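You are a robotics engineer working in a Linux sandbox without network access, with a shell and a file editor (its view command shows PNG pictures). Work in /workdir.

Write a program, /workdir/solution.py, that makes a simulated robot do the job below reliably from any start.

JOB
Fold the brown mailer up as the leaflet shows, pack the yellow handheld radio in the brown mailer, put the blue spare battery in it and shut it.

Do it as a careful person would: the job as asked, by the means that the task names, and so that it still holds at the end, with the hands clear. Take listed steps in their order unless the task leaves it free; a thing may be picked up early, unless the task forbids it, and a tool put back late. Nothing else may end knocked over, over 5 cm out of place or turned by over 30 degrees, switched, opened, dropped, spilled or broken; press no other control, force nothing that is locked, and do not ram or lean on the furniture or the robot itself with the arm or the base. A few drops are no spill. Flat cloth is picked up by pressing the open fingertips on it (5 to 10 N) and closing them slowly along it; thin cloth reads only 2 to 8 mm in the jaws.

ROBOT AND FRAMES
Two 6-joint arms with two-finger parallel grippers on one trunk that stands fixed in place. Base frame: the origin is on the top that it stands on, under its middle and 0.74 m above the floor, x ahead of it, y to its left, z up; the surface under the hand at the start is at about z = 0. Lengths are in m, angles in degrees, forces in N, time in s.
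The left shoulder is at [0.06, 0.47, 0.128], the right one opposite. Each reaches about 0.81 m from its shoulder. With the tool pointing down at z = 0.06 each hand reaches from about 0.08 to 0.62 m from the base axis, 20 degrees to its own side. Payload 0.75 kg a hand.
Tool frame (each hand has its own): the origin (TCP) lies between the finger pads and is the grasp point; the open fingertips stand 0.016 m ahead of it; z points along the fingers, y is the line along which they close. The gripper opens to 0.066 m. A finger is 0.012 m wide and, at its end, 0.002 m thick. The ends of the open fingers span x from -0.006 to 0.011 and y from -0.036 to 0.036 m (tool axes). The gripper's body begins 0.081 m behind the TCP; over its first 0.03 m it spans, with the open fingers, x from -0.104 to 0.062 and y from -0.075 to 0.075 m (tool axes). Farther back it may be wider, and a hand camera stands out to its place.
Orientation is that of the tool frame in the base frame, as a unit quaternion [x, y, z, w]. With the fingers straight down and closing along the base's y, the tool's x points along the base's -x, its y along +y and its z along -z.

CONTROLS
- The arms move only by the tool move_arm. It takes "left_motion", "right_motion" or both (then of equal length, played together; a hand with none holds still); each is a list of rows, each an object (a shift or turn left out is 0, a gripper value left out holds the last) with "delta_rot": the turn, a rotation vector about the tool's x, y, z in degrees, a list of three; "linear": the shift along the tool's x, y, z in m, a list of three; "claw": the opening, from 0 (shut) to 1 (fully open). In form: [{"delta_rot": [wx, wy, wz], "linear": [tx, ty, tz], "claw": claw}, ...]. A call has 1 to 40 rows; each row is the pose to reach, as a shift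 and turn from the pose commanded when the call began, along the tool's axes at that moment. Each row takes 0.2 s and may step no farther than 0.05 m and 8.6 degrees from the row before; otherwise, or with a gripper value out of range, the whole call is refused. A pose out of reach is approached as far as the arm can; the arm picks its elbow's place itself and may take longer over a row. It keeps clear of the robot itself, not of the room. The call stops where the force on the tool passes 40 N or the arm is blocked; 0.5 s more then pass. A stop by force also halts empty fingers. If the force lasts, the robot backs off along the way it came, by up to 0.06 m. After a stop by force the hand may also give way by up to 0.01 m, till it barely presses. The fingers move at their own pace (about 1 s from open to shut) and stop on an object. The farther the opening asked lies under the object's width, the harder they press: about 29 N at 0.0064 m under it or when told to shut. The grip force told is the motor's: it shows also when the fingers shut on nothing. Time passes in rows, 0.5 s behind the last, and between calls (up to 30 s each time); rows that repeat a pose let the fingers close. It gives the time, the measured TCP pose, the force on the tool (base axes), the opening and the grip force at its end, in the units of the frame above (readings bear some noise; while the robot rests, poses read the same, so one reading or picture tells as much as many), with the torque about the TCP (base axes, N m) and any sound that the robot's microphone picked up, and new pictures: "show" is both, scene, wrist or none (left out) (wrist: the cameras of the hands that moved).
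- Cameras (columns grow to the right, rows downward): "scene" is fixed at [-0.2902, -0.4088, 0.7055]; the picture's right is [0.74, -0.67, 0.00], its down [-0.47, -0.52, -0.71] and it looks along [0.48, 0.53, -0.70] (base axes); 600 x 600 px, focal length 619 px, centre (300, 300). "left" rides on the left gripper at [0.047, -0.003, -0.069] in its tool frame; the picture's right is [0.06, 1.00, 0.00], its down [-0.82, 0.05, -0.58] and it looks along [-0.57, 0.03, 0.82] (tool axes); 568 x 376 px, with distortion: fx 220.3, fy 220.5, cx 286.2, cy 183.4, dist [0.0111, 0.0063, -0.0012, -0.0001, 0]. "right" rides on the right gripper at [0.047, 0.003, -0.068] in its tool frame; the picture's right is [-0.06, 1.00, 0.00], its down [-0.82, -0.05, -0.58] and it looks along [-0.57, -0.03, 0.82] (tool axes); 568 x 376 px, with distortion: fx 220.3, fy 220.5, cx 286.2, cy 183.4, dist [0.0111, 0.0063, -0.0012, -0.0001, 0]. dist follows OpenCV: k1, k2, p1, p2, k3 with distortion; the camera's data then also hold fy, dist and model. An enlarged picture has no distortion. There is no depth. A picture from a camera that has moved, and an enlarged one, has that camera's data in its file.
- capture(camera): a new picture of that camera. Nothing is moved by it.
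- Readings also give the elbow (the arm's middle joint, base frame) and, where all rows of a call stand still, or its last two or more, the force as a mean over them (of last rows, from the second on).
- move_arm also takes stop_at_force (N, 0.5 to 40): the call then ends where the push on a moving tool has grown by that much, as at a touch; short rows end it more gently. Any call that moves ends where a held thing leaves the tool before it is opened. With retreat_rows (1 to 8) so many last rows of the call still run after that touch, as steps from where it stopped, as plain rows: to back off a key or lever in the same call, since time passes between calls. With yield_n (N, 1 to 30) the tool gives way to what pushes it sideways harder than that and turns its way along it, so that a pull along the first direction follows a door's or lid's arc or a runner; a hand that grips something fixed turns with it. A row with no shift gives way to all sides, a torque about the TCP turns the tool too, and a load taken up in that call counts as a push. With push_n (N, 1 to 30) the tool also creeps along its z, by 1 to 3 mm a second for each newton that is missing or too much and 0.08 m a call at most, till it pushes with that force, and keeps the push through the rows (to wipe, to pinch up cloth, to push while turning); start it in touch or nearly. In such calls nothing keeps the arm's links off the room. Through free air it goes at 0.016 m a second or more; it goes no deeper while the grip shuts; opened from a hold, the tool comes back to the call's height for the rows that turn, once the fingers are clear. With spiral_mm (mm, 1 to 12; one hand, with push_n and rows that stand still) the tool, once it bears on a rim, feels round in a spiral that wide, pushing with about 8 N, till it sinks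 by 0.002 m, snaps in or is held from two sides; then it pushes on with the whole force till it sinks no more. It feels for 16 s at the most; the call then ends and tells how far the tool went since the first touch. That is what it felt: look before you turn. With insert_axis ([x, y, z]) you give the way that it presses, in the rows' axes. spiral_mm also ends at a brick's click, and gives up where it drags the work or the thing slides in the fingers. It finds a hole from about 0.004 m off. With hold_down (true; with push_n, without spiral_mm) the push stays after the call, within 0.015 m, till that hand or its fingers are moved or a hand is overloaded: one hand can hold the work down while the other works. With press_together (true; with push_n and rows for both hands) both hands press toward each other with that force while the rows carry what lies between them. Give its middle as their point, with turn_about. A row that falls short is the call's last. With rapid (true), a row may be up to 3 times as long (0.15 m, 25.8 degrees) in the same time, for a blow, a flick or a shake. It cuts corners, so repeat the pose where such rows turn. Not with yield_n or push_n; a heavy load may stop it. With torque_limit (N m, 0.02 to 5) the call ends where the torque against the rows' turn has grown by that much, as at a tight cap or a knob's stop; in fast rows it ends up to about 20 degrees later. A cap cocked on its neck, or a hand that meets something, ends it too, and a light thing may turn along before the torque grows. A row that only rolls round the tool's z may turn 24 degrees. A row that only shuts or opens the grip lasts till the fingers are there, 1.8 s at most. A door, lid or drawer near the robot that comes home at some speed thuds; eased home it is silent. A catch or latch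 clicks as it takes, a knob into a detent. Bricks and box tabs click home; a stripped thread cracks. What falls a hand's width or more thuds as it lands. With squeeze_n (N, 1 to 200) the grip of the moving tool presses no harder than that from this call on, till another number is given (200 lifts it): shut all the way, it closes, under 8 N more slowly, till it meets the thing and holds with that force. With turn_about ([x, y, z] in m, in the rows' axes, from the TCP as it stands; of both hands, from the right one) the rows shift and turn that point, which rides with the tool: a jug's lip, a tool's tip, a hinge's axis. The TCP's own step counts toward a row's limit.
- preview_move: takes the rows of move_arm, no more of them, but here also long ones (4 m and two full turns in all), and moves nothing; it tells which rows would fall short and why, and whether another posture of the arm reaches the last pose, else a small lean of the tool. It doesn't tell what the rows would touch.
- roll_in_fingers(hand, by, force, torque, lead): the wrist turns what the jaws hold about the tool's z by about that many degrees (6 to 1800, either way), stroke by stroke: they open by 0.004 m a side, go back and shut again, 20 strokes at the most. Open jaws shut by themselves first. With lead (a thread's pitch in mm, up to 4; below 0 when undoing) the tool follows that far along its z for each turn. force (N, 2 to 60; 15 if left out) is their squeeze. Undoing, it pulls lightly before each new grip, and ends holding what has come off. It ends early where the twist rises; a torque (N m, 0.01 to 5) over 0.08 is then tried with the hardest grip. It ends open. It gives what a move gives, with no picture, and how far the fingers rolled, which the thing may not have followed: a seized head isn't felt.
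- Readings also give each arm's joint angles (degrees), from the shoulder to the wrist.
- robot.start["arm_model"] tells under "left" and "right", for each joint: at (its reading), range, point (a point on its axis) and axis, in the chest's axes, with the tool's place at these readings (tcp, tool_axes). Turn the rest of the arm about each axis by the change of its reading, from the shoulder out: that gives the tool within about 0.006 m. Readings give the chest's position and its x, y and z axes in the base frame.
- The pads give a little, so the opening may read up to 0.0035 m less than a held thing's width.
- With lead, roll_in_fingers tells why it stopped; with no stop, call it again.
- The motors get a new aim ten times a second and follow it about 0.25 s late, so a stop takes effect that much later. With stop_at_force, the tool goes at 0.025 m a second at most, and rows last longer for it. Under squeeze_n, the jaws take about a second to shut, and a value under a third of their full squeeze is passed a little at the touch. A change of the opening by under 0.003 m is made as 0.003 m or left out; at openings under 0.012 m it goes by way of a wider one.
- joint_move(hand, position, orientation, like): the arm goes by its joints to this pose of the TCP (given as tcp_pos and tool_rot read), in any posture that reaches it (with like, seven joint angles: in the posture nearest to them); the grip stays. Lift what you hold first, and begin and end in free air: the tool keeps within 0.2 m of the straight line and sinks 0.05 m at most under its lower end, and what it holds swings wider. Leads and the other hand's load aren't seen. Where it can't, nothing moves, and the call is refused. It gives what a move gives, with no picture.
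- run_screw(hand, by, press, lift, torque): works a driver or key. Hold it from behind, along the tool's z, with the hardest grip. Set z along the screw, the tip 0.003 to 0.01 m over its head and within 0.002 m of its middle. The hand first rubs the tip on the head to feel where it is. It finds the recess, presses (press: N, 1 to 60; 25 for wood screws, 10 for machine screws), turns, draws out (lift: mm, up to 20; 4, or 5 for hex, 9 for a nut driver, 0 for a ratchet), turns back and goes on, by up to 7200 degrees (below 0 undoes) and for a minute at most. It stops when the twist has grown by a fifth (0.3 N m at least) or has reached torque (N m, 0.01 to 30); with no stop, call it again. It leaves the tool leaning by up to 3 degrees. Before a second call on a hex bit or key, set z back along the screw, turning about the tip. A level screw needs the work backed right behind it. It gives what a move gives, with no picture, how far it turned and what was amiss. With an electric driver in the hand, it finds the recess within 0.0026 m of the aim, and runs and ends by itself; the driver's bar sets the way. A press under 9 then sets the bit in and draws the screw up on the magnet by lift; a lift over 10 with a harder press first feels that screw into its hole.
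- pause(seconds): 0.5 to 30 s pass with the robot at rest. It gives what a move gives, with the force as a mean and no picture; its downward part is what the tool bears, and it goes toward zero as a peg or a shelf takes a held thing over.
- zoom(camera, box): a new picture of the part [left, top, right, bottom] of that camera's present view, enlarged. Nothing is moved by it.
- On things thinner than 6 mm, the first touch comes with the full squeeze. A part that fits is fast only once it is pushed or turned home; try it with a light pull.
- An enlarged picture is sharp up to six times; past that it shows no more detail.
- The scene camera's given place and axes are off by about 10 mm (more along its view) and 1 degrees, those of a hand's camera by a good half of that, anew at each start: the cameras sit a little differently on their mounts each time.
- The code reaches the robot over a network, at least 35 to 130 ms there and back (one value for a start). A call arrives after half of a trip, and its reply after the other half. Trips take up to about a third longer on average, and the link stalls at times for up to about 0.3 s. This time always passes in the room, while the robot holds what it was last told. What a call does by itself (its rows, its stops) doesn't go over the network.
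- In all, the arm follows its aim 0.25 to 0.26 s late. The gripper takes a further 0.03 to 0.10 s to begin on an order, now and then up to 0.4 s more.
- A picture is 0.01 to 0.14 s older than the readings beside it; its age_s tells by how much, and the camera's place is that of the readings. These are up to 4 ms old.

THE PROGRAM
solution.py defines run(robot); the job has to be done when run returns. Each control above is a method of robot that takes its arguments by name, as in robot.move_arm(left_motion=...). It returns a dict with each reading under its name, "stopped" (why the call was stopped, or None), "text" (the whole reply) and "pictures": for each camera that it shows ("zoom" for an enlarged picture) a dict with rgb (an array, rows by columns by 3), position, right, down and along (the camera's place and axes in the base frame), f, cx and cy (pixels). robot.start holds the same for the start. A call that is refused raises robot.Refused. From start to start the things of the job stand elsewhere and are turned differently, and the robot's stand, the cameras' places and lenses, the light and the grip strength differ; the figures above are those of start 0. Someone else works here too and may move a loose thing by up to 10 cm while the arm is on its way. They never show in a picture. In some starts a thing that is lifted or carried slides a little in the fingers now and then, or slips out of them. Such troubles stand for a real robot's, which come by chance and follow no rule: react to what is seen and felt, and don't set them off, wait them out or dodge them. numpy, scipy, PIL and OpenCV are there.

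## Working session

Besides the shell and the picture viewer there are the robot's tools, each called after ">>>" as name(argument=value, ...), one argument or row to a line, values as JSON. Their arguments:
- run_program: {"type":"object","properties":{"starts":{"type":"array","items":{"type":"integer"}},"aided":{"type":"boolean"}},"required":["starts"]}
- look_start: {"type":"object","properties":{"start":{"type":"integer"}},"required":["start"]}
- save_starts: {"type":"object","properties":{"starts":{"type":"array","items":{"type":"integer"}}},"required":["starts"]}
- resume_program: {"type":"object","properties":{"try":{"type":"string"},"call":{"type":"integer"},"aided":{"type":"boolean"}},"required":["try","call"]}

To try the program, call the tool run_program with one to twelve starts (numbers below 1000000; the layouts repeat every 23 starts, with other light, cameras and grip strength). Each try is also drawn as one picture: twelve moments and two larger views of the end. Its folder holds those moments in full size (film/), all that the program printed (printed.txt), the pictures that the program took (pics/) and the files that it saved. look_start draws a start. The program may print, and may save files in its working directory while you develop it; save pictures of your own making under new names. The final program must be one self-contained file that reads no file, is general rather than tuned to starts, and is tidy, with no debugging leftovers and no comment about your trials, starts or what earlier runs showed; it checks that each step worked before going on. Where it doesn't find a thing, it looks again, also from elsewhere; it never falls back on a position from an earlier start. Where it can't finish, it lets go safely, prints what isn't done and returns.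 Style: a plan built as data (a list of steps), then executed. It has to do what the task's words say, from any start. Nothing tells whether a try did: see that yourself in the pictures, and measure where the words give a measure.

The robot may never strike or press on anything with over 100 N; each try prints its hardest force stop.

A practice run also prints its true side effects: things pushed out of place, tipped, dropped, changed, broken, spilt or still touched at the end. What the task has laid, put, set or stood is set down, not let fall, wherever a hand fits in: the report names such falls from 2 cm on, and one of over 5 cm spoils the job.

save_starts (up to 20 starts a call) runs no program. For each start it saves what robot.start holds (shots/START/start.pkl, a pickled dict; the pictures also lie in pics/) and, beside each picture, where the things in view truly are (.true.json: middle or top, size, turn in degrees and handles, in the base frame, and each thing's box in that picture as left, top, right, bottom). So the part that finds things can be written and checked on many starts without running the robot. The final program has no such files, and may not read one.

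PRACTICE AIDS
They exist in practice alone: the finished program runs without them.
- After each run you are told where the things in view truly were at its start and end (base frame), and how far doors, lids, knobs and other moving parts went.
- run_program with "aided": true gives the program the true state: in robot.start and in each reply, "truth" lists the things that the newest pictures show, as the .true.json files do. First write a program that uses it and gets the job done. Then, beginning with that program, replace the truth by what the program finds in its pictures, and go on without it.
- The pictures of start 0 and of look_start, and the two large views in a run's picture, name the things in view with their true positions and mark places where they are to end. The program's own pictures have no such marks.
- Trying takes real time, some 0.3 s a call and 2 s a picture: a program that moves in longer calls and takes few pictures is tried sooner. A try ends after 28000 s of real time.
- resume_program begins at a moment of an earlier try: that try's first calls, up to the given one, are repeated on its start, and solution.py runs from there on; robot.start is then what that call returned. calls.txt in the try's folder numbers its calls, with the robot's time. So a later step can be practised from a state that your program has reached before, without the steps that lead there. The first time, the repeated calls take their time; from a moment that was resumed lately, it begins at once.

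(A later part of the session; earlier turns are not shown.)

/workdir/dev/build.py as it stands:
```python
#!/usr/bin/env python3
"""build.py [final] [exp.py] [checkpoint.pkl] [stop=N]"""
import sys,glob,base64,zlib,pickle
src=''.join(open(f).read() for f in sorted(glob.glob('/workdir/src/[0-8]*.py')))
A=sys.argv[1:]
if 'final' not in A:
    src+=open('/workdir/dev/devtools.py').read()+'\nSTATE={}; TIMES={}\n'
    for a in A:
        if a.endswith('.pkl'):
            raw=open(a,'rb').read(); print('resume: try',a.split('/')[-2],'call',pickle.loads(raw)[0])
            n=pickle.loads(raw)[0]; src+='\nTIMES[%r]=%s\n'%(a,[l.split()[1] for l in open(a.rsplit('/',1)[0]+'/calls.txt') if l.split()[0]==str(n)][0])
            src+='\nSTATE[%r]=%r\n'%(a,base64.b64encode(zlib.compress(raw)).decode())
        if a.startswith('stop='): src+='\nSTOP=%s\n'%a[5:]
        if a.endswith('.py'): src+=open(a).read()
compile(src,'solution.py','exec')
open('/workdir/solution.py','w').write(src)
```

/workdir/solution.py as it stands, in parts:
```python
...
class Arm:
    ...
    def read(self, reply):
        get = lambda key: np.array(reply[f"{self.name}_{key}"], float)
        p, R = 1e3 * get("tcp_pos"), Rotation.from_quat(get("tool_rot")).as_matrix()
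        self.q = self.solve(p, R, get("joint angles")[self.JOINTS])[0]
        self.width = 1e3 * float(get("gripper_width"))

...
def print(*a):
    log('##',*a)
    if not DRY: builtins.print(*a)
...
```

```bash
cd /workdir && sed -n '/== 19 /,/== 21 /p' runs/086_start65/log.txt | grep -v "sight" | cut -c1-170; python3 dev/build.py final; python3 -m pyflakes solution.py 2>/dev/null
```

```text
== 19 pack the radio call 337 t 0 > 
338 pack~ l[377,69,205]e[0,-2,1]F[0,0,-2]w66 > back=89 bat[70,-245,19,-86,0] mai[198,3,2,68,0] front=90 Lbe=90 Linner=89 Lwing=95 Louter=90 Ltop=91 lid=-34 Rinner=94 Rwin
340 FIND radio 10.0 [ 169. -220.  -78.] 0.26 > Router=90
340 FIND radio 10.0 [ 169. -221.  -78.] 0.26 > 
342 FIND radio 10.0 [ 170. -220.  -78.] 0.42 > 
342 FIND radio 10.0 [ 170. -220.  -78.] 0.42 > 
344 FIND radio 10.0 [ 170. -221.  -79.] 0.43 > 
344 FIND radio 10.0 [ 170. -221.  -79.] 0.43 > 
345 pick<pack r[-219,-55,43]e[0,0,1]F[1,-1,2]w66 > 
346 pick<pack r[-219,-55,15]e[0,0,-2]F[2,1,2]w49 > 
347 pick<pack r[-220,-56,88]e[-1,-1,-2]F[0,1,-4]w49 > rad[171,-236,94,-79,1]
348 pack r[-1,16,75]e[-1,0,-2]F[-7,0,-2]w49 > rad[196,2,75,-22,4]
351 set_down<pack r[0,15,15]e[0,-1,7]F[-3,0,15]w49 > rad[198,2,14,-22,0]
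352 set_down<pack r[-1,15,48]e[-1,-1,0]F[0,0,-3]w54 > mai[198,1,2,68,0] rad[197,0,14,-22,0]
353 packed r[-17,1,117]e[-2,1,2]F[-2,-1,-2]w66 > 
354 FIND radio 3.0 [183.   5. -23.] 0.51 > Lfe=90
355 packed r[-108,0,130]e[2,0,0]F[5,0,1]w66 > 
== 20 put the spare battery in call 355 t 556 > 
356 pack~ l[378,69,207]e[1,-2,3]F[0,-1,0]w66 > 
358 FIND battery 10.0 [  75. -246.  -85.] 0.42 > 
358 FIND battery 10.0 [  75. -246.  -85.] 0.42 > 
360 FIND battery 10.0 [  73. -247.  -85.] 0.39 > 
360 FIND battery 10.0 [  73. -247.  -85.] 0.39 > 
362 FIND battery 10.0 [  73. -249.  -85.] 0.34 > 
362 FIND battery 10.0 [  73. -249.  -85.] 0.34 > 
363 pick<pack r[-281,26,38]e[-1,1,1]F[0,0,2]w66 > 
366 pick<pack r[-281,24,14]e[0,-1,0]F[1,-1,2]w43 > bat[72,-245,18,-86,0]
367 pick<pack r[-280,24,87]e[0,-1,-2]F[0,1,-4]w43 > bat[72,-245,92,-86,0]
368 pack r[0,13,75]e[0,-2,-1]F[-7,0,0]w43 > bat[184,8,78,-22,1]
371 set_down<pack r[0,14,31]e[0,-1,2]F[2,-1,8]w43 > bat[182,8,34,-22,1]
372 set_down<pack r[0,15,71]e[0,0,2]F[-1,0,-2]w49 > 
373 packed r[-15,-1,119]e[0,-1,4]F[1,1,-3]w66 > 
374 FIND battery 25.0 [185.   6. -21.] 0.28 > 
375 packed r[-109,0,132]e[1,0,2]F[5,0,0]w66 > 
== 21 bring the lid over call 375 t 582 > 
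```

```bash
cd /workdir && python3 - <<'EOF'
import ast,collections,re
s=open('solution.py').read(); t=ast.parse(s)
words=collections.Counter(re.findall(r'[A-Za-z_]\w*',s))
for n in ast.walk(t):
    if isinstance(n,(ast.FunctionDef,ast.ClassDef)) and words[n.name]<2: print('unused def',n.name)
    if isinstance(n,ast.Name) and isinstance(n.ctx,ast.Store) and words[n.id]<2: print('unused name',n.id,n.lineno)
    if isinstance(n,ast.Attribute) and isinstance(n.ctx,ast.Store) and words[n.attr]<2: print('unused attr',n.attr)
    if isinstance(n,ast.FunctionDef):
        used={x.id for x in ast.walk(n) if isinstance(x,ast.Name) and isinstance(x.ctx,ast.Load)}
        for x in ast.walk(n):
            if isinstance(x,ast.Name) and isinstance(x.ctx,ast.Store) and x.id not in used and x.id!='_': print('local unused',n.name,x.id)
        for a in n.args.args:
            if a.arg not in used and a.arg!='self': print('arg unused',n.name,a.arg)
print(len(s.splitlines()),max(map(len,s.splitlines())))
print([ (i+1,len(l)) for i,l in enumerate(s.splitlines()) if len(l)>130])
EOF
grep -n -i "trial\|start [0-9]\|debug\|truth\|open(" solution.py; sed -n 318,362p solution.py
```

```text
unused def run
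unused def __getitem__
unused def __setitem__
1754 136
[(648, 136), (1464, 133)]
        """Send rows of joint aims, and go on where a row fell short or card that only passed between the fingers left them."""
        aims = self.paced(aims, 3 if options.get("rapid") else 1)
        while any(aims.values()):
            motions = {}
            for hand, rows in aims.items():
                arm = self.arms[hand]
                p0, R0 = arm.chain(arm.aim)[:2]
                motions[hand + "_motion"] = motion = []
                for arm.aim, claw in rows[:40]:
                    p, R = arm.chain(arm.aim)[:2]
                    motion.append({"linear": (R0.T @ (p - p0) / 1e3).tolist(),
                                   "delta_rot": turn_of(R0.T @ R).tolist(), "claw": float(np.clip(claw, 0, 1))})
            reply = self.call("move_arm", **motions, **options)
            stopped = reply["stopped"]
            ended = stopped or "".join(line for line in reply["text"].splitlines() if "out of reach" in line)
            for arm in map(self.arms.get, aims if ended else ()):
                arm.aim = arm.q.copy() if stopped else arm.q - arm.sag(arm.q)
            for hand, arm in self.arms.items():
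                if arm.width < arm.least:
                    lost = arm.held
                    arm.hold()
                    raise Failed(f"the {lost} slipped out of the {hand} hand")
            if stopped and "left the tool" not in stopped:
                raise Failed(f"a move was stopped: {stopped}")
            done = 40
            if ended:
                row = re.search(r"row (\d+)", ended)
                done = int(row.group(1)) if row else 1
                for hand, rows in aims.items():
                    self.resume(hand, rows[:done][-1][0], self.arms[hand].aim)
            aims = {hand: rows[done:] for hand, rows in aims.items()}

    def settle(self, hands, within=1.2, tries=2):
        """Trim the aims of hands in free air until they stand at their way points."""
        for _ in range(tries):
            aims = {}
            for hand in hands:
                arm = self.arms[hand]
                if np.linalg.norm(arm.miss()) < within:
                    continue
                error = arm.goal_q - arm.q
                lean = np.clip(arm.lean + error / 0.15, -1, 1)
                step = 0.8 * error + arm.slack * (lean - arm.lean)
                arm.lean, arm.trim = lean, arm.trim + 0.8 * error
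                aims[hand] = [(arm.aim + step, arm.goal.claw)] * 2
```

>>> run_program(
  starts=[200,201,202,203,204,205,206,207,208,209,210,211],
)

```text
start 200: the program ran to its end; ended at 640 s after 407 calls; force stops 0; side effects: none; picture: runs/087_start200/film.png
truly, at the start (base frame, m): brown mailer middle [0.077, 0.167, 0.002], turned -85.0 degrees; yellow handheld radio middle [0.15, -0.239, 0.021], turned -92.0 degrees; brown mailer inside top [0.081, 0.167, 0.003], turned -85.0 degrees; blue spare battery middle [0.05, -0.227, 0.019], turned -99.0 degrees; brown mailer tuck flap middle [0.329, 0.188, 0.002], turned to -0.0 degrees (shut 90.0, open 0.0); brown mailer right lid wing middle [0.257, 0.078, 0.002], turned to 0.0 degrees (shut 90.0, open 0.0); brown mailer lid middle [0.248, 0.181, 0.002], turned to -0.0 degrees (shut 90.0, open 0.0); brown mailer left lid wing middle [0.239, 0.284, 0.002], turned to 0.0 degrees (shut 90.0, open 0.0); mailer leaflet middle [0.575, 0.028, 0.133], turned -77.0 degrees; brown mailer right back ear middle [0.171, 0.063, 0.002], turned to 0.0 degrees (shut 90.0, open 0.0); brown mailer back wall middle [0.163, 0.174, 0.002], turned to -0.0 degrees (shut 90.0, open 0.0); brown mailer right inner wall middle [0.094, -0.027, 0.002], turned to 0.0 degrees (shut 90.0, open 0.0); brown mailer left back ear middle [0.152, 0.285, 0.002], turned to 0.0 degrees (shut 90.0, open 0.0); brown mailer right wall top middle [0.091, 0.008, 0.002], turned to 0.0 degrees (shut 90.0, open 0.0); black job board middle [0.095, -0.231, 0.012], turned -95.0 degrees; brown mailer right outer wall middle [0.087, 0.044, 0.002], turned to -0.0 degrees (shut 90.0, open 0.0)
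truly, at the end (base frame, m): brown mailer middle [0.189, -0.003, 0.002], turned -21.0 degrees; duster middle [0.352, 0.551, 0.018], its own corners [[0.282, 0.526, 0.001], [0.23, 0.578, 0.007], [0.5, 0.557, 0.001], [0.378, 0.436, 0.001]], 28% lying open; black job board middle [0.095, -0.231, 0.012], turned -95.0 degrees; brown mailer right wall top middle [0.271, -0.035, 0.067], turned to 87.8 degrees (shut 90.0, open 0.0); brown mailer back wall middle [0.208, 0.046, 0.034], turned to 91.0 degrees (shut 90.0, open 0.0); brown mailer front wall middle [0.169, -0.054, 0.034], turned to 89.3 degrees (shut 90.0, open 0.0); brown mailer right outer wall middle [0.274, -0.036, 0.034], turned to 89.6 degrees (shut 90.0, open 0.0); brown mailer right inner wall middle [0.267, -0.034, 0.035], turned to 91.6 degrees (shut 90.0, open 0.0); brown mailer lid middle [0.189, -0.003, 0.064], turned to 91.5 degrees (shut 90.0, open 0.0); brown mailer left wall top middle [0.107, 0.028, 0.067], turned to 88.5 degrees (shut 90.0, open 0.0); brown mailer left inner wall middle [0.111, 0.027, 0.035], turned to 90.9 degrees (shut 90.0, open 0.0); brown mailer left outer wall middle [0.104, 0.029, 0.034], turned to 89.6 degrees (shut 90.0, open 0.0)
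truly, parts that move: brown mailer tuck flap turns from 90 (shut) to 0 (open) degrees: -0 at the start, -0 to 116.5 on the way, 88.1 at the end; brown mailer right lid wing turns from 90 (shut) to 0 (open) degrees: 0 at the start, 0 to 165.8 on the way, 94.3 at the end; brown mailer lid turns from 90 (shut) to 0 (open) degrees: -0 at the start, -96.9 to 91.5 on the way, 91.5 at the end; brown mailer left lid wing turns from 90 (shut) to 0 (open) degrees: 0 at the start, 0 to 164 on the way, 93.7 at the end; brown mailer right back ear turns from 90 (shut) to 0 (open) degrees: 0 at the start, -7 to 147 on the way, 89.5 at the end; brown mailer back wall turns from 90 (shut) to 0 (open) degrees: -0 at the start, -0 to 139.6 on the way, 91 at the end; brown mailer right inner wall turns from 90 (shut) to 0 (open) degrees: 0 at the start, -0.1 to 110 on the way, 91.6 at the end; brown mailer left back ear turns from 90 (shut) to 0 (open) degrees: 0 at the start, -7 to 148 on the way, 89.5 at the end
The mailer is folded, packed and shut.

start 201: the program ran to its end; ended at 623 s after 391 calls; force stops 0; side effects: none; picture: runs/087_start201/film.png
truly, at the start (base frame, m): brown mailer middle [0.144, 0.151, 0.002], turned -109.0 degrees; yellow handheld radio middle [0.133, -0.252, 0.021], turned -88.0 degrees; blue spare battery middle [0.032, -0.247, 0.019], turned -95.0 degrees; brown mailer lid middle [0.305, 0.094, 0.002], turned to -0.0 degrees (shut 90.0, open 0.0); brown mailer tuck flap middle [0.382, 0.067, 0.002], turned to -0.0 degrees (shut 90.0, open 0.0); brown mailer left lid wing middle [0.34, 0.192, 0.002], turned to 0.0 degrees (shut 90.0, open 0.0); brown mailer back wall middle [0.225, 0.122, 0.002], turned to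 -0.0 degrees (shut 90.0, open 0.0); brown mailer right lid wing middle [0.271, -0.004, 0.002], turned to 0.0 degrees (shut 90.0, open 0.0); brown mailer left back ear middle [0.261, 0.228, 0.002], turned to 0.0 degrees (shut 90.0, open 0.0); brown mailer right back ear middle [0.187, 0.018, 0.002], turned to 0.0 degrees (shut 90.0, open 0.0); mailer leaflet middle [0.576, 0.048, 0.133], turned -100.0 degrees; brown mailer left outer wall middle [0.185, 0.268, 0.002], turned to -0.0 degrees (shut 90.0, open 0.0); brown mailer left wall top middle [0.197, 0.301, 0.002], turned to 0.0 degrees (shut 90.0, open 0.0); brown mailer right outer wall middle [0.103, 0.035, 0.002], turned to -0.0 degrees (shut 90.0, open 0.0); brown mailer left inner wall middle [0.208, 0.335, 0.002], turned to 0.0 degrees (shut 90.0, open 0.0); black job board middle [0.077, -0.248, 0.012], turned -91.0 degrees
truly, at the end (base frame, m): brown mailer middle [0.197, 0.005, 0.002], turned -20.0 degrees; duster middle [0.352, 0.551, 0.018], its own corners [[0.282, 0.526, 0.001], [0.23, 0.578, 0.007], [0.5, 0.556, 0.001], [0.378, 0.436, 0.001]], 28% lying open; black job board middle [0.077, -0.248, 0.012], turned -91.0 degrees; brown mailer back wall middle [0.215, 0.055, 0.034], turned to 91.0 degrees (shut 90.0, open 0.0); brown mailer right wall top middle [0.279, -0.025, 0.067], turned to 87.3 degrees (shut 90.0, open 0.0); brown mailer front wall middle [0.178, -0.046, 0.034], turned to 89.3 degrees (shut 90.0, open 0.0); brown mailer right outer wall middle [0.282, -0.026, 0.034], turned to 89.6 degrees (shut 90.0, open 0.0); brown mailer right inner wall middle [0.275, -0.024, 0.035], turned to 92.0 degrees (shut 90.0, open 0.0); brown mailer right lid wing middle [0.272, -0.021, 0.04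], turned to 89.1 degrees (shut 90.0, open 0.0); brown mailer left wall top middle [0.114, 0.035, 0.067], turned to 89.6 degrees (shut 90.0, open 0.0); brown mailer lid middle [0.197, 0.005, 0.064], turned to 91.5 degrees (shut 90.0, open 0.0); brown mailer left lid wing middle [0.123, 0.033, 0.04], turned to 92.1 degrees (shut 90.0, open 0.0); brown mailer left inner wall middle [0.118, 0.033, 0.035], turned to 89.7 degrees (shut 90.0, open 0.0); brown mailer left outer wall middle [0.111, 0.036, 0.034], turned to 89.6 degrees (shut 90.0, open 0.0)
truly, parts that move: brown mailer lid turns from 90 (shut) to 0 (open) degrees: -0 at the start, -97.8 to 91.5 on the way, 91.5 at the end; brown mailer tuck flap turns from 90 (shut) to 0 (open) degrees: -0 at the start, -0 to 112.6 on the way, 88.1 at the end; brown mailer left lid wing turns from 90 (shut) to 0 (open) degrees: 0 at the start, -0.1 to 161.2 on the way, 92.1 at the end; brown mailer back wall turns from 90 (shut) to 0 (open) degrees: -0 at the start, -0.1 to 139.8 on the way, 91 at the end; brown mailer right lid wing turns from 90 (shut) to 0 (open) degrees: 0 at the start, 0 to 156 on the way, 89.1 at the end; brown mailer left back ear turns from 90 (shut) to 0 (open) degrees: 0 at the start, -7.3 to 147.4 on the way, 89.5 at the end; brown mailer right back ear turns from 90 (shut) to 0 (open) degrees: 0 at the start, -7.3 to 146.7 on the way, 89.5 at the end; brown mailer left outer wall turns from 90 (shut) to 0 (open) degrees: -0 at the start, -0 to 90.4 on the way, 89.6 at the end
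The mailer is folded, packed and shut.

start 202: the program ran to its end; ended at 666 s after 401 calls; force stops 0; side effects: none; picture: runs/087_start202/film.png
truly, at the start (base frame, m): brown mailer middle [0.105, 0.148, 0.002], turned -88.0 degrees; yellow handheld radio middle [0.232, -0.287, 0.021], turned -174.0 degrees; brown mailer inside top [0.109, 0.148, 0.003], turned -88.0 degrees; blue spare battery middle [0.229, -0.187, 0.019], turned 179.0 degrees; brown mailer right lid wing middle [0.281, 0.051, 0.002], turned to 0.0 degrees (shut 90.0, open 0.0); brown mailer tuck flap middle [0.358, 0.157, 0.002], turned to -0.0 degrees (shut 90.0, open 0.0); brown mailer lid middle [0.277, 0.154, 0.002], turned to -0.0 degrees (shut 90.0, open 0.0); black job board middle [0.232, -0.232, 0.012], turned -177.0 degrees; brown mailer right back ear middle [0.195, 0.04, 0.002], turned to 0.0 degrees (shut 90.0, open 0.0); brown mailer back wall middle [0.192, 0.151, 0.002], turned to -0.0 degrees (shut 90.0, open 0.0); brown mailer left lid wing middle [0.273, 0.258, 0.002], turned to 0.0 degrees (shut 90.0, open 0.0); mailer leaflet middle [0.592, 0.076, 0.133], turned -87.0 degrees; brown mailer left back ear middle [0.186, 0.262, 0.002], turned to 0.0 degrees (shut 90.0, open 0.0); brown mailer right outer wall middle [0.11, 0.024, 0.002], turned to -0.0 degrees (shut 90.0, open 0.0); brown mailer right wall top middle [0.112, -0.011, 0.002], turned to 0.0 degrees (shut 90.0, open 0.0); brown mailer right inner wall middle [0.113, -0.047, 0.002], turned to 0.0 degrees (shut 90.0, open 0.0)
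truly, at the end (base frame, m): brown mailer middle [0.182, -0.001, 0.002], turned -21.0 degrees; black job board middle [0.232, -0.232, 0.012], turned -177.0 degrees; duster middle [0.352, 0.551, 0.018], its own corners [[0.282, 0.526, 0.001], [0.23, 0.578, 0.007], [0.5, 0.557, 0.001], [0.378, 0.436, 0.001]], 28% lying open; brown mailer right wall top middle [0.263, -0.033, 0.067], turned to 88.2 degrees (shut 90.0, open 0.0); brown mailer back wall middle [0.201, 0.049, 0.034], turned to 91.0 degrees (shut 90.0, open 0.0); brown mailer front wall middle [0.162, -0.052, 0.034], turned to 89.3 degrees (shut 90.0, open 0.0); brown mailer right outer wall middle [0.267, -0.034, 0.034], turned to 89.6 degrees (shut 90.0, open 0.0); brown mailer right inner wall middle [0.26, -0.031, 0.035], turned to 91.2 degrees (shut 90.0, open 0.0); brown mailer left wall top middle [0.1, 0.03, 0.067], turned to 87.1 degrees (shut 90.0, open 0.0); brown mailer lid middle [0.182, -0.001, 0.064], turned to 91.5 degrees (shut 90.0, open 0.0); brown mailer left outer wall middle [0.097, 0.032, 0.034], turned to 89.6 degrees (shut 90.0, open 0.0)
truly, parts that move: brown mailer right lid wing turns from 90 (shut) to 0 (open) degrees: 0 at the start, 0 to 163.1 on the way, 93.1 at the end; brown mailer tuck flap turns from 90 (shut) to 0 (open) degrees: -0 at the start, -0 to 117.2 on the way, 88.1 at the end; brown mailer lid turns from 90 (shut) to 0 (open) degrees: -0 at the start, -96.5 to 91.5 on the way, 91.5 at the end; brown mailer right back ear turns from 90 (shut) to 0 (open) degrees: 0 at the start, -7 to 148.2 on the way, 89.5 at the end; brown mailer back wall turns from 90 (shut) to 0 (open) degrees: -0 at the start, -0.1 to 139.6 on the way, 91 at the end; brown mailer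 left lid wing turns from 90 (shut) to 0 (open) degrees: 0 at the start, -0.1 to 163.9 on the way, 93.6 at the end; brown mailer left back ear turns from 90 (shut) to 0 (open) degrees: 0 at the start, -7 to 148.2 on the way, 89.5 at the end; brown mailer right outer wall turns from 90 (shut) to 0 (open) degrees: -0 at the start, -0 to 90.4 on the way, 89.6 at the end
The mailer is folded, packed and shut.

start 203: the program ran to its end; ended at 630 s after 399 calls; force stops 0; side effects: none; picture: runs/087_start203/film.png
truly, at the start (base frame, m): brown mailer middle [0.095, 0.177, 0.002], turned -119.0 degrees; yellow handheld radio middle [0.171, -0.234, 0.021], turned -79.0 degrees; brown mailer inside top [0.098, 0.175, 0.003], turned -119.0 degrees; blue spare battery middle [0.07, -0.245, 0.019], turned -86.0 degrees; mailer leaflet middle [0.545, 0.195, 0.133], turned -85.0 degrees; brown mailer left lid wing middle [0.295, 0.184, 0.002], turned to 0.0 degrees (shut 90.0, open 0.0); brown mailer right lid wing middle [0.194, 0.003, 0.002], turned to 0.0 degrees (shut 90.0, open 0.0); brown mailer tuck flap middle [0.315, 0.054, 0.002], turned to -0.0 degrees (shut 90.0, open 0.0); brown mailer left back ear middle [0.223, 0.233, 0.002], turned to 0.0 degrees (shut 90.0, open 0.0); brown mailer lid middle [0.244, 0.093, 0.002], turned to -0.0 degrees (shut 90.0, open 0.0); brown mailer left inner wall middle [0.19, 0.347, 0.002], turned to 0.0 degrees (shut 90.0, open 0.0); brown mailer right back ear middle [0.115, 0.038, 0.002], turned to 0.0 degrees (shut 90.0, open 0.0); brown mailer left wall top middle [0.172, 0.316, 0.002], turned to 0.0 degrees (shut 90.0, open 0.0); brown mailer left outer wall middle [0.155, 0.285, 0.002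], turned to -0.0 degrees (shut 90.0, open 0.0); duster middle [0.352, 0.551, 0.018], its own corners [[0.282, 0.526, 0.001], [0.23, 0.578, 0.007], [0.5, 0.557, 0.001], [0.378, 0.436, 0.001]], 28% lying open; black job board middle [0.115, -0.239, 0.012], turned -82.0 degrees
truly, at the end (base frame, m): brown mailer middle [0.194, -0.001, 0.002], turned -22.0 degrees; duster middle [0.352, 0.551, 0.018], its own corners [[0.282, 0.526, 0.001], [0.23, 0.578, 0.007], [0.5, 0.557, 0.001], [0.378, 0.436, 0.001]], 28% lying open; black job board middle [0.115, -0.239, 0.012], turned -82.0 degrees; mailer leaflet middle [0.545, 0.195, 0.133], turned -85.0 degrees; brown mailer right wall top middle [0.276, -0.033, 0.067], turned to 87.7 degrees (shut 90.0, open 0.0); brown mailer back wall middle [0.214, 0.049, 0.034], turned to 91.0 degrees (shut 90.0, open 0.0); brown mailer front wall middle [0.174, -0.052, 0.034], turned to 89.3 degrees (shut 90.0, open 0.0); brown mailer right outer wall middle [0.279, -0.035, 0.034], turned to 89.6 degrees (shut 90.0, open 0.0); brown mailer right inner wall middle [0.272, -0.032, 0.035], turned to 91.7 degrees (shut 90.0, open 0.0); brown mailer left wall top middle [0.113, 0.031, 0.067], turned to 89.1 degrees (shut 90.0, open 0.0); brown mailer lid middle [0.194, -0.001, 0.064], turned to 91.5 degrees (shut 90.0, open 0.0); brown mailer left lid wing middle [0.122, 0.029, 0.04], turned to 93.9 degrees (shut 90.0, open 0.0); brown mailer left inner wall middle [0.116, 0.03, 0.035], turned to 90.3 degrees (shut 90.0, open 0.0); brown mailer left outer wall middle [0.11, 0.033, 0.034], turned to 89.6 degrees (shut 90.0, open 0.0)
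truly, parts that move: brown mailer left lid wing turns from 90 (shut) to 0 (open) degrees: 0 at the start, 0 to 164.4 on the way, 93.9 at the end; brown mailer right lid wing turns from 90 (shut) to 0 (open) degrees: 0 at the start, 0 to 162.5 on the way, 92.7 at the end; brown mailer tuck flap turns from 90 (shut) to 0 (open) degrees: -0 at the start, -0 to 114.6 on the way, 88.1 at the end; brown mailer left back ear turns from 90 (shut) to 0 (open) degrees: 0 at the start, -6.6 to 148.6 on the way, 89.5 at the end; brown mailer lid turns from 90 (shut) to 0 (open) degrees: -0 at the start, -96.1 to 91.5 on the way, 91.5 at the end; brown mailer left inner wall turns from 90 (shut) to 0 (open) degrees: 0 at the start, 0 to 109.9 on the way, 90.3 at the end; brown mailer right back ear turns from 90 (shut) to 0 (open) degrees: 0 at the start, -6.6 to 147.6 on the way, 89.5 at the end; brown mailer left wall top turns from 90 (shut) to 0 (open) degrees: 0 at the start, 0 to 98.4 on the way, 89.1 at the end
The mailer is folded, packed and shut.

start 204: the program ran to its end; ended at 643 s after 400 calls; force stops 0; side effects: none; picture: runs/087_start204/film.png
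truly, at the start (base frame, m): brown mailer middle [0.131, 0.16, 0.002], turned -74.0 degrees; yellow handheld radio middle [0.17, -0.246, 0.021], turned -88.0 degrees; brown mailer inside top [0.135, 0.161, 0.003], turned -74.0 degrees; blue spare battery middle [0.07, -0.24, 0.019], turned -95.0 degrees; brown mailer tuck flap middle [0.374, 0.229, 0.002], turned to -0.0 degrees (shut 90.0, open 0.0); mailer leaflet middle [0.545, 0.058, 0.133], turned -103.0 degrees; brown mailer right lid wing middle [0.324, 0.107, 0.002], turned to 0.0 degrees (shut 90.0, open 0.0); brown mailer lid middle [0.296, 0.207, 0.002], turned to -0.0 degrees (shut 90.0, open 0.0); brown mailer right back ear middle [0.243, 0.076, 0.002], turned to 0.0 degrees (shut 90.0, open 0.0); brown mailer back wall middle [0.214, 0.184, 0.002], turned to -0.0 degrees (shut 90.0, open 0.0); brown mailer right inner wall middle [0.184, -0.027, 0.002], turned to 0.0 degrees (shut 90.0, open 0.0); brown mailer left lid wing middle [0.268, 0.306, 0.002], turned to 0.0 degrees (shut 90.0, open 0.0); brown mailer right wall top middle [0.174, 0.007, 0.002], turned to 0.0 degrees (shut 90.0, open 0.0); brown mailer right outer wall middle [0.165, 0.041, 0.002], turned to -0.0 degrees (shut 90.0, open 0.0); brown mailer left back ear middle [0.183, 0.291, 0.002], turned to 0.0 degrees (shut 90.0, open 0.0); black job board middle [0.115, -0.241, 0.012], turned -91.0 degrees
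truly, at the end (base frame, m): duster middle [0.352, 0.551, 0.018], its own corners [[0.282, 0.526, 0.001], [0.23, 0.578, 0.007], [0.5, 0.557, 0.001], [0.378, 0.436, 0.001]], 28% lying open; black job board middle [0.115, -0.241, 0.012], turned -91.0 degrees; brown mailer right wall top middle [0.276, -0.035, 0.067], turned to 87.7 degrees (shut 90.0, open 0.0); brown mailer back wall middle [0.214, 0.047, 0.034], turned to 91.0 degrees (shut 90.0, open 0.0); brown mailer front wall middle [0.175, -0.054, 0.034], turned to 89.3 degrees (shut 90.0, open 0.0); brown mailer right outer wall middle [0.279, -0.037, 0.034], turned to 89.6 degrees (shut 90.0, open 0.0); brown mailer right inner wall middle [0.273, -0.034, 0.035], turned to 91.6 degrees (shut 90.0, open 0.0); brown mailer left wall top middle [0.113, 0.029, 0.067], turned to 88.6 degrees (shut 90.0, open 0.0); brown mailer lid middle [0.195, -0.003, 0.064], turned to 91.5 degrees (shut 90.0, open 0.0); brown mailer left lid wing middle [0.122, 0.027, 0.04], turned to 91.5 degrees (shut 90.0, open 0.0); brown mailer left outer wall middle [0.11, 0.03, 0.034], turned to 89.6 degrees (shut 90.0, open 0.0); mailer leaflet middle [0.545, 0.058, 0.133], turned -103.0 degrees
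truly, parts that move: brown mailer tuck flap turns from 90 (shut) to 0 (open) degrees: -0 at the start, -0 to 117.9 on the way, 88.1 at the end; brown mailer right lid wing turns from 90 (shut) to 0 (open) degrees: 0 at the start, 0 to 166.2 on the way, 95 at the end; brown mailer lid turns from 90 (shut) to 0 (open) degrees: -0 at the start, -95.9 to 91.5 on the way, 91.5 at the end; brown mailer right back ear turns from 90 (shut) to 0 (open) degrees: 0 at the start, -5.4 to 145.5 on the way, 89.5 at the end; brown mailer back wall turns from 90 (shut) to 0 (open) degrees: -0 at the start, -0.1 to 138.4 on the way, 91 at the end; brown mailer right inner wall turns from 90 (shut) to 0 (open) degrees: 0 at the start, -0.5 to 110.2 on the way, 91.6 at the end; brown mailer left lid wing turns from 90 (shut) to 0 (open) degrees: 0 at the start, 0 to 160.4 on the way, 91.5 at the end; brown mailer right wall top turns from 90 (shut) to 0 (open) degrees: 0 at the start, -0.4 to 98.2 on the way, 87.7 at the end
The mailer is folded, packed and shut.

start 205: the program ran to its end; ended at 651 s after 412 calls; force stops 0; side effects: none; picture: runs/087_start205/film.png
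truly, at the start (base frame, m): brown mailer middle [0.154, 0.099, 0.002], turned -94.0 degrees; yellow handheld radio middle [0.199, -0.24, 0.021], turned -82.0 degrees; blue spare battery middle [0.098, -0.246, 0.019], turned -89.0 degrees; brown mailer lid middle [0.325, 0.087, 0.002], turned to -0.0 degrees (shut 90.0, open 0.0); brown mailer tuck flap middle [0.406, 0.082, 0.002], turned to -0.0 degrees (shut 90.0, open 0.0); brown mailer right lid wing middle [0.318, -0.016, 0.002], turned to 0.0 degrees (shut 90.0, open 0.0); brown mailer back wall middle [0.24, 0.093, 0.002], turned to -0.0 degrees (shut 90.0, open 0.0); brown mailer right back ear middle [0.231, -0.018, 0.002], turned to 0.0 degrees (shut 90.0, open 0.0); brown mailer left lid wing middle [0.332, 0.19, 0.002], turned to 0.0 degrees (shut 90.0, open 0.0); mailer leaflet middle [0.57, 0.116, 0.133], turned -99.0 degrees; brown mailer left back ear middle [0.246, 0.204, 0.002], turned to 0.0 degrees (shut 90.0, open 0.0); brown mailer right outer wall middle [0.145, -0.024, 0.002], turned to -0.0 degrees (shut 90.0, open 0.0); brown mailer right wall top middle [0.143, -0.06, 0.002], turned to 0.0 degrees (shut 90.0, open 0.0); brown mailer right inner wall middle [0.141, -0.095, 0.002], turned to 0.0 degrees (shut 90.0, open 0.0); brown mailer left outer wall middle [0.162, 0.222, 0.002], turned to -0.0 degrees (shut 90.0, open 0.0); brown mailer left wall top middle [0.165, 0.258, 0.002], turned to 0.0 degrees (shut 90.0, open 0.0)
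truly, at the end (base frame, m): brown mailer middle [0.2, -0.004, 0.002], turned -21.0 degrees; duster middle [0.352, 0.551, 0.018], its own corners [[0.282, 0.526, 0.001], [0.23, 0.578, 0.007], [0.5, 0.556, 0.001], [0.378, 0.436, 0.001]], 28% lying open; black job board middle [0.143, -0.242, 0.012], turned -85.0 degrees; brown mailer right wall top middle [0.282, -0.036, 0.067], turned to 84.8 degrees (shut 90.0, open 0.0); brown mailer front wall middle [0.181, -0.055, 0.034], turned to 89.3 degrees (shut 90.0, open 0.0); brown mailer right outer wall middle [0.285, -0.037, 0.034], turned to 89.6 degrees (shut 90.0, open 0.0); brown mailer back wall middle [0.22, 0.046, 0.034], turned to 91.0 degrees (shut 90.0, open 0.0); brown mailer right inner wall middle [0.279, -0.035, 0.035], turned to 94.5 degrees (shut 90.0, open 0.0); mailer leaflet middle [0.57, 0.116, 0.133], turned -99.0 degrees; brown mailer lid middle [0.201, -0.004, 0.064], turned to 91.5 degrees (shut 90.0, open 0.0); brown mailer left wall top middle [0.119, 0.028, 0.067], turned to 88.8 degrees (shut 90.0, open 0.0); brown mailer left lid wing middle [0.127, 0.026, 0.04], turned to 90.7 degrees (shut 90.0, open 0.0); brown mailer left inner wall middle [0.122, 0.026, 0.035], turned to 90.6 degrees (shut 90.0, open 0.0); brown mailer left outer wall middle [0.116, 0.029, 0.034], turned to 89.6 degrees (shut 90.0, open 0.0)
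truly, parts that move: brown mailer lid turns from 90 (shut) to 0 (open) degrees: -0 at the start, -96.5 to 91.5 on the way, 91.5 at the end; brown mailer tuck flap turns from 90 (shut) to 0 (open) degrees: -0 at the start, -0 to 117.2 on the way, 88.1 at the end; brown mailer right lid wing turns from 90 (shut) to 0 (open) degrees: 0 at the start, 0 to 162 on the way, 92.3 at the end; brown mailer back wall turns from 90 (shut) to 0 (open) degrees: -0 at the start, -0.1 to 138.5 on the way, 91 at the end; brown mailer right back ear turns from 90 (shut) to 0 (open) degrees: 0 at the start, -1.2 to 146 on the way, 89.5 at the end; brown mailer left lid wing turns from 90 (shut) to 0 (open) degrees: 0 at the start, -0.1 to 158.9 on the way, 90.7 at the end; brown mailer left back ear turns from 90 (shut) to 0 (open) degrees: 0 at the start, -5.5 to 146.9 on the way, 89.5 at the end; brown mailer right outer wall turns from 90 (shut) to 0 (open) degrees: -0 at the start, -0 to 90.4 on the way, 89.6 at the end
The mailer is folded, packed and shut.

start 206: the program ran to its end; ended at 631 s after 391 calls; force stops 0; side effects: none; picture: runs/087_start206/film.png
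truly, at the start (base frame, m): brown mailer middle [0.157, 0.115, 0.002], turned -81.0 degrees; yellow handheld radio middle [0.265, -0.223, 0.021], turned -11.0 degrees; brown mailer inside top [0.161, 0.115, 0.003], turned -81.0 degrees; blue spare battery middle [0.238, -0.321, 0.019], turned -18.0 degrees; brown mailer lid middle [0.326, 0.142, 0.002], turned to -0.0 degrees (shut 90.0, open 0.0); brown mailer right lid wing middle [0.342, 0.04, 0.002], turned to 0.0 degrees (shut 90.0, open 0.0); brown mailer tuck flap middle [0.406, 0.155, 0.002], turned to -0.0 degrees (shut 90.0, open 0.0); brown mailer back wall middle [0.242, 0.129, 0.002], turned to -0.0 degrees (shut 90.0, open 0.0); brown mailer right back ear middle [0.258, 0.018, 0.002], turned to 0.0 degrees (shut 90.0, open 0.0); brown mailer left lid wing middle [0.309, 0.244, 0.002], turned to 0.0 degrees (shut 90.0, open 0.0); mailer leaflet middle [0.549, -0.005, 0.133], turned -108.0 degrees; black job board middle [0.248, -0.277, 0.012], turned -14.0 degrees; brown mailer left back ear middle [0.223, 0.238, 0.002], turned to 0.0 degrees (shut 90.0, open 0.0); brown mailer right outer wall middle [0.176, -0.007, 0.002], turned to -0.0 degrees (shut 90.0, open 0.0); brown mailer right wall top middle [0.182, -0.043, 0.002], turned to 0.0 degrees (shut 90.0, open 0.0); brown mailer right inner wall middle [0.187, -0.077, 0.002], turned to 0.0 degrees (shut 90.0, open 0.0)
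truly, at the end (base frame, m): brown mailer middle [0.199, -0.007, 0.002], turned -21.0 degrees; black job board middle [0.248, -0.277, 0.012], turned -14.0 degrees; duster middle [0.352, 0.551, 0.018], its own corners [[0.282, 0.526, 0.001], [0.23, 0.578, 0.007], [0.5, 0.557, 0.001], [0.378, 0.436, 0.001]], 28% lying open; brown mailer right wall top middle [0.28, -0.039, 0.067], turned to 86.3 degrees (shut 90.0, open 0.0); brown mailer front wall middle [0.179, -0.058, 0.034], turned to 89.3 degrees (shut 90.0, open 0.0); brown mailer back wall middle [0.218, 0.043, 0.034], turned to 91.0 degrees (shut 90.0, open 0.0); brown mailer right outer wall middle [0.284, -0.04, 0.034], turned to 89.6 degrees (shut 90.0, open 0.0); brown mailer tuck flap middle [0.18, -0.055, 0.033], turned to 88.1 degrees (shut 90.0, open 0.0); brown mailer right inner wall middle [0.277, -0.037, 0.035], turned to 93.1 degrees (shut 90.0, open 0.0); brown mailer lid middle [0.199, -0.007, 0.064], turned to 91.5 degrees (shut 90.0, open 0.0); brown mailer left wall top middle [0.117, 0.025, 0.067], turned to 88.7 degrees (shut 90.0, open 0.0); brown mailer left lid wing middle [0.126, 0.023, 0.04], turned to 92.4 degrees (shut 90.0, open 0.0); brown mailer left inner wall middle [0.12, 0.023, 0.035], turned to 90.6 degrees (shut 90.0, open 0.0); brown mailer left outer wall middle [0.114, 0.026, 0.034], turned to 89.6 degrees (shut 90.0, open 0.0)
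truly, parts that move: brown mailer lid turns from 90 (shut) to 0 (open) degrees: -0 at the start, -97.3 to 91.5 on the way, 91.5 at the end; brown mailer right lid wing turns from 90 (shut) to 0 (open) degrees: 0 at the start, 0 to 166.9 on the way, 95.2 at the end; brown mailer tuck flap turns from 90 (shut) to 0 (open) degrees: -0 at the start, -0 to 110.5 on the way, 88.1 at the end; brown mailer back wall turns from 90 (shut) to 0 (open) degrees: -0 at the start, -0 to 139.7 on the way, 91 at the end; brown mailer right back ear turns from 90 (shut) to 0 (open) degrees: 0 at the start, -7.1 to 147.3 on the way, 89.5 at the end; brown mailer left lid wing turns from 90 (shut) to 0 (open) degrees: 0 at the start, -0.1 to 161.8 on the way, 92.4 at the end; brown mailer left back ear turns from 90 (shut) to 0 (open) degrees: 0 at the start, -7.1 to 148 on the way, 89.5 at the end; brown mailer right outer wall turns from 90 (shut) to 0 (open) degrees: -0 at the start, -0 to 90.4 on the way, 89.6 at the end
The mailer is folded, packed and shut.

start 207: the program ran to its end; ended at 679 s after 431 calls; force stops 0; side effects: none; picture: runs/087_start207/film.png
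truly, at the start (base frame, m): brown mailer middle [0.138, 0.144, 0.002], turned -122.0 degrees; yellow handheld radio middle [0.186, -0.242, 0.021], turned -90.0 degrees; brown mailer inside top [0.142, 0.142, 0.003], turned -122.0 degrees; brown mailer left lid wing middle [0.338, 0.14, 0.002], turned to 0.0 degrees (shut 90.0, open 0.0); brown mailer lid middle [0.283, 0.052, 0.002], turned to -0.0 degrees (shut 90.0, open 0.0); brown mailer tuck flap middle [0.351, 0.009, 0.002], turned to -0.0 degrees (shut 90.0, open 0.0); brown mailer left back ear middle [0.27, 0.192, 0.002], turned to 0.0 degrees (shut 90.0, open 0.0); brown mailer back wall middle [0.211, 0.098, 0.002], turned to -0.0 degrees (shut 90.0, open 0.0); mailer leaflet middle [0.554, 0.032, 0.133], turned -109.0 degrees; brown mailer right lid wing middle [0.227, -0.035, 0.002], turned to 0.0 degrees (shut 90.0, open 0.0); brown mailer left outer wall middle [0.205, 0.248, 0.002], turned to -0.0 degrees (shut 90.0, open 0.0); brown mailer left wall top middle [0.224, 0.279, 0.002], turned to 0.0 degrees (shut 90.0, open 0.0); brown mailer right back ear middle [0.15, 0.005, 0.002], turned to 0.0 degrees (shut 90.0, open 0.0); brown mailer left inner wall middle [0.243, 0.308, 0.002], turned to 0.0 degrees (shut 90.0, open 0.0); black job board middle [0.131, -0.235, 0.012], turned -93.0 degrees; brown mailer left front ear middle [0.126, 0.284, 0.002], turned to -0.0 degrees (shut 90.0, open 0.0)
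truly, at the end (base frame, m): brown mailer middle [0.2, 0.001, 0.002], turned -22.0 degrees; duster middle [0.352, 0.551, 0.018], its own corners [[0.282, 0.526, 0.001], [0.23, 0.578, 0.007], [0.5, 0.556, 0.001], [0.378, 0.436, 0.001]], 28% lying open; black job board middle [0.131, -0.235, 0.012], turned -93.0 degrees; brown mailer back wall middle [0.22, 0.05, 0.034], turned to 91.0 degrees (shut 90.0, open 0.0); brown mailer right wall top middle [0.282, -0.032, 0.067], turned to 88.1 degrees (shut 90.0, open 0.0); brown mailer front wall middle [0.18, -0.05, 0.034], turned to 89.3 degrees (shut 90.0, open 0.0); brown mailer right outer wall middle [0.285, -0.033, 0.034], turned to 89.6 degrees (shut 90.0, open 0.0); brown mailer right inner wall middle [0.278, -0.03, 0.035], turned to 91.2 degrees (shut 90.0, open 0.0); brown mailer left wall top middle [0.119, 0.033, 0.067], turned to 88.9 degrees (shut 90.0, open 0.0); brown mailer lid middle [0.2, 0.001, 0.064], turned to 91.5 degrees (shut 90.0, open 0.0); brown mailer left lid wing middle [0.127, 0.031, 0.04], turned to 90.6 degrees (shut 90.0, open 0.0); brown mailer left inner wall middle [0.122, 0.031, 0.035], turned to 90.5 degrees (shut 90.0, open 0.0); brown mailer left outer wall middle [0.115, 0.034, 0.034], turned to 89.6 degrees (shut 90.0, open 0.0)
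truly, parts that move: brown mailer left lid wing turns from 90 (shut) to 0 (open) degrees: 0 at the start, 0 to 158.7 on the way, 90.6 at the end; brown mailer lid turns from 90 (shut) to 0 (open) degrees: -0 at the start, -96.5 to 91.5 on the way, 91.5 at the end; brown mailer tuck flap turns from 90 (shut) to 0 (open) degrees: -0 at the start, -0 to 118.7 on the way, 88.1 at the end; brown mailer left back ear turns from 90 (shut) to 0 (open) degrees: 0 at the start, -6.7 to 148.1 on the way, 89.5 at the end; brown mailer back wall turns from 90 (shut) to 0 (open) degrees: -0 at the start, -0.1 to 139.4 on the way, 91 at the end; brown mailer right lid wing turns from 90 (shut) to 0 (open) degrees: 0 at the start, 0 to 165.7 on the way, 94.7 at the end; brown mailer left outer wall turns from 90 (shut) to 0 (open) degrees: -0 at the start, -0 to 90.4 on the way, 89.6 at the end; brown mailer left wall top turns from 90 (shut) to 0 (open) degrees: 0 at the start, -0.7 to 98.3 on the way, 88.9 at the end
Trouble with the step 'lift the left side': it is not seen to have worked.
The mailer is folded, packed and shut.

start 208: the program ran to its end; ended at 664 s after 415 calls; force stops 0; side effects: none; picture: runs/087_start208/film.png
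truly, at the start (base frame, m): brown mailer middle [0.117, 0.176, 0.002], turned -74.0 degrees; yellow handheld radio middle [0.237, -0.262, 0.021], turned -81.0 degrees; brown mailer inside top [0.12, 0.177, 0.003], turned -74.0 degrees; blue spare battery middle [0.136, -0.27, 0.019], turned -88.0 degrees; brown mailer right lid wing middle [0.31, 0.125, 0.002], turned to 0.0 degrees (shut 90.0, open 0.0); brown mailer right inner wall middle [0.171, -0.011, 0.002], turned to 0.0 degrees (shut 90.0, open 0.0); brown mailer right back ear middle [0.229, 0.093, 0.002], turned to 0.0 degrees (shut 90.0, open 0.0); brown mailer lid middle [0.281, 0.224, 0.002], turned to -0.0 degrees (shut 90.0, open 0.0); black job board middle [0.181, -0.265, 0.012], turned -84.0 degrees; brown mailer tuck flap middle [0.359, 0.247, 0.002], turned to -0.0 degrees (shut 90.0, open 0.0); brown mailer right wall top middle [0.161, 0.023, 0.002], turned to 0.0 degrees (shut 90.0, open 0.0); mailer leaflet middle [0.549, 0.048, 0.133], turned -103.0 degrees; brown mailer back wall middle [0.2, 0.2, 0.002], turned to -0.0 degrees (shut 90.0, open 0.0); brown mailer right outer wall middle [0.151, 0.058, 0.002], turned to -0.0 degrees (shut 90.0, open 0.0); brown mailer left lid wing middle [0.252, 0.323, 0.002], turned to 0.0 degrees (shut 90.0, open 0.0); brown mailer left back ear middle [0.167, 0.307, 0.002], turned to 0.0 degrees (shut 90.0, open 0.0)
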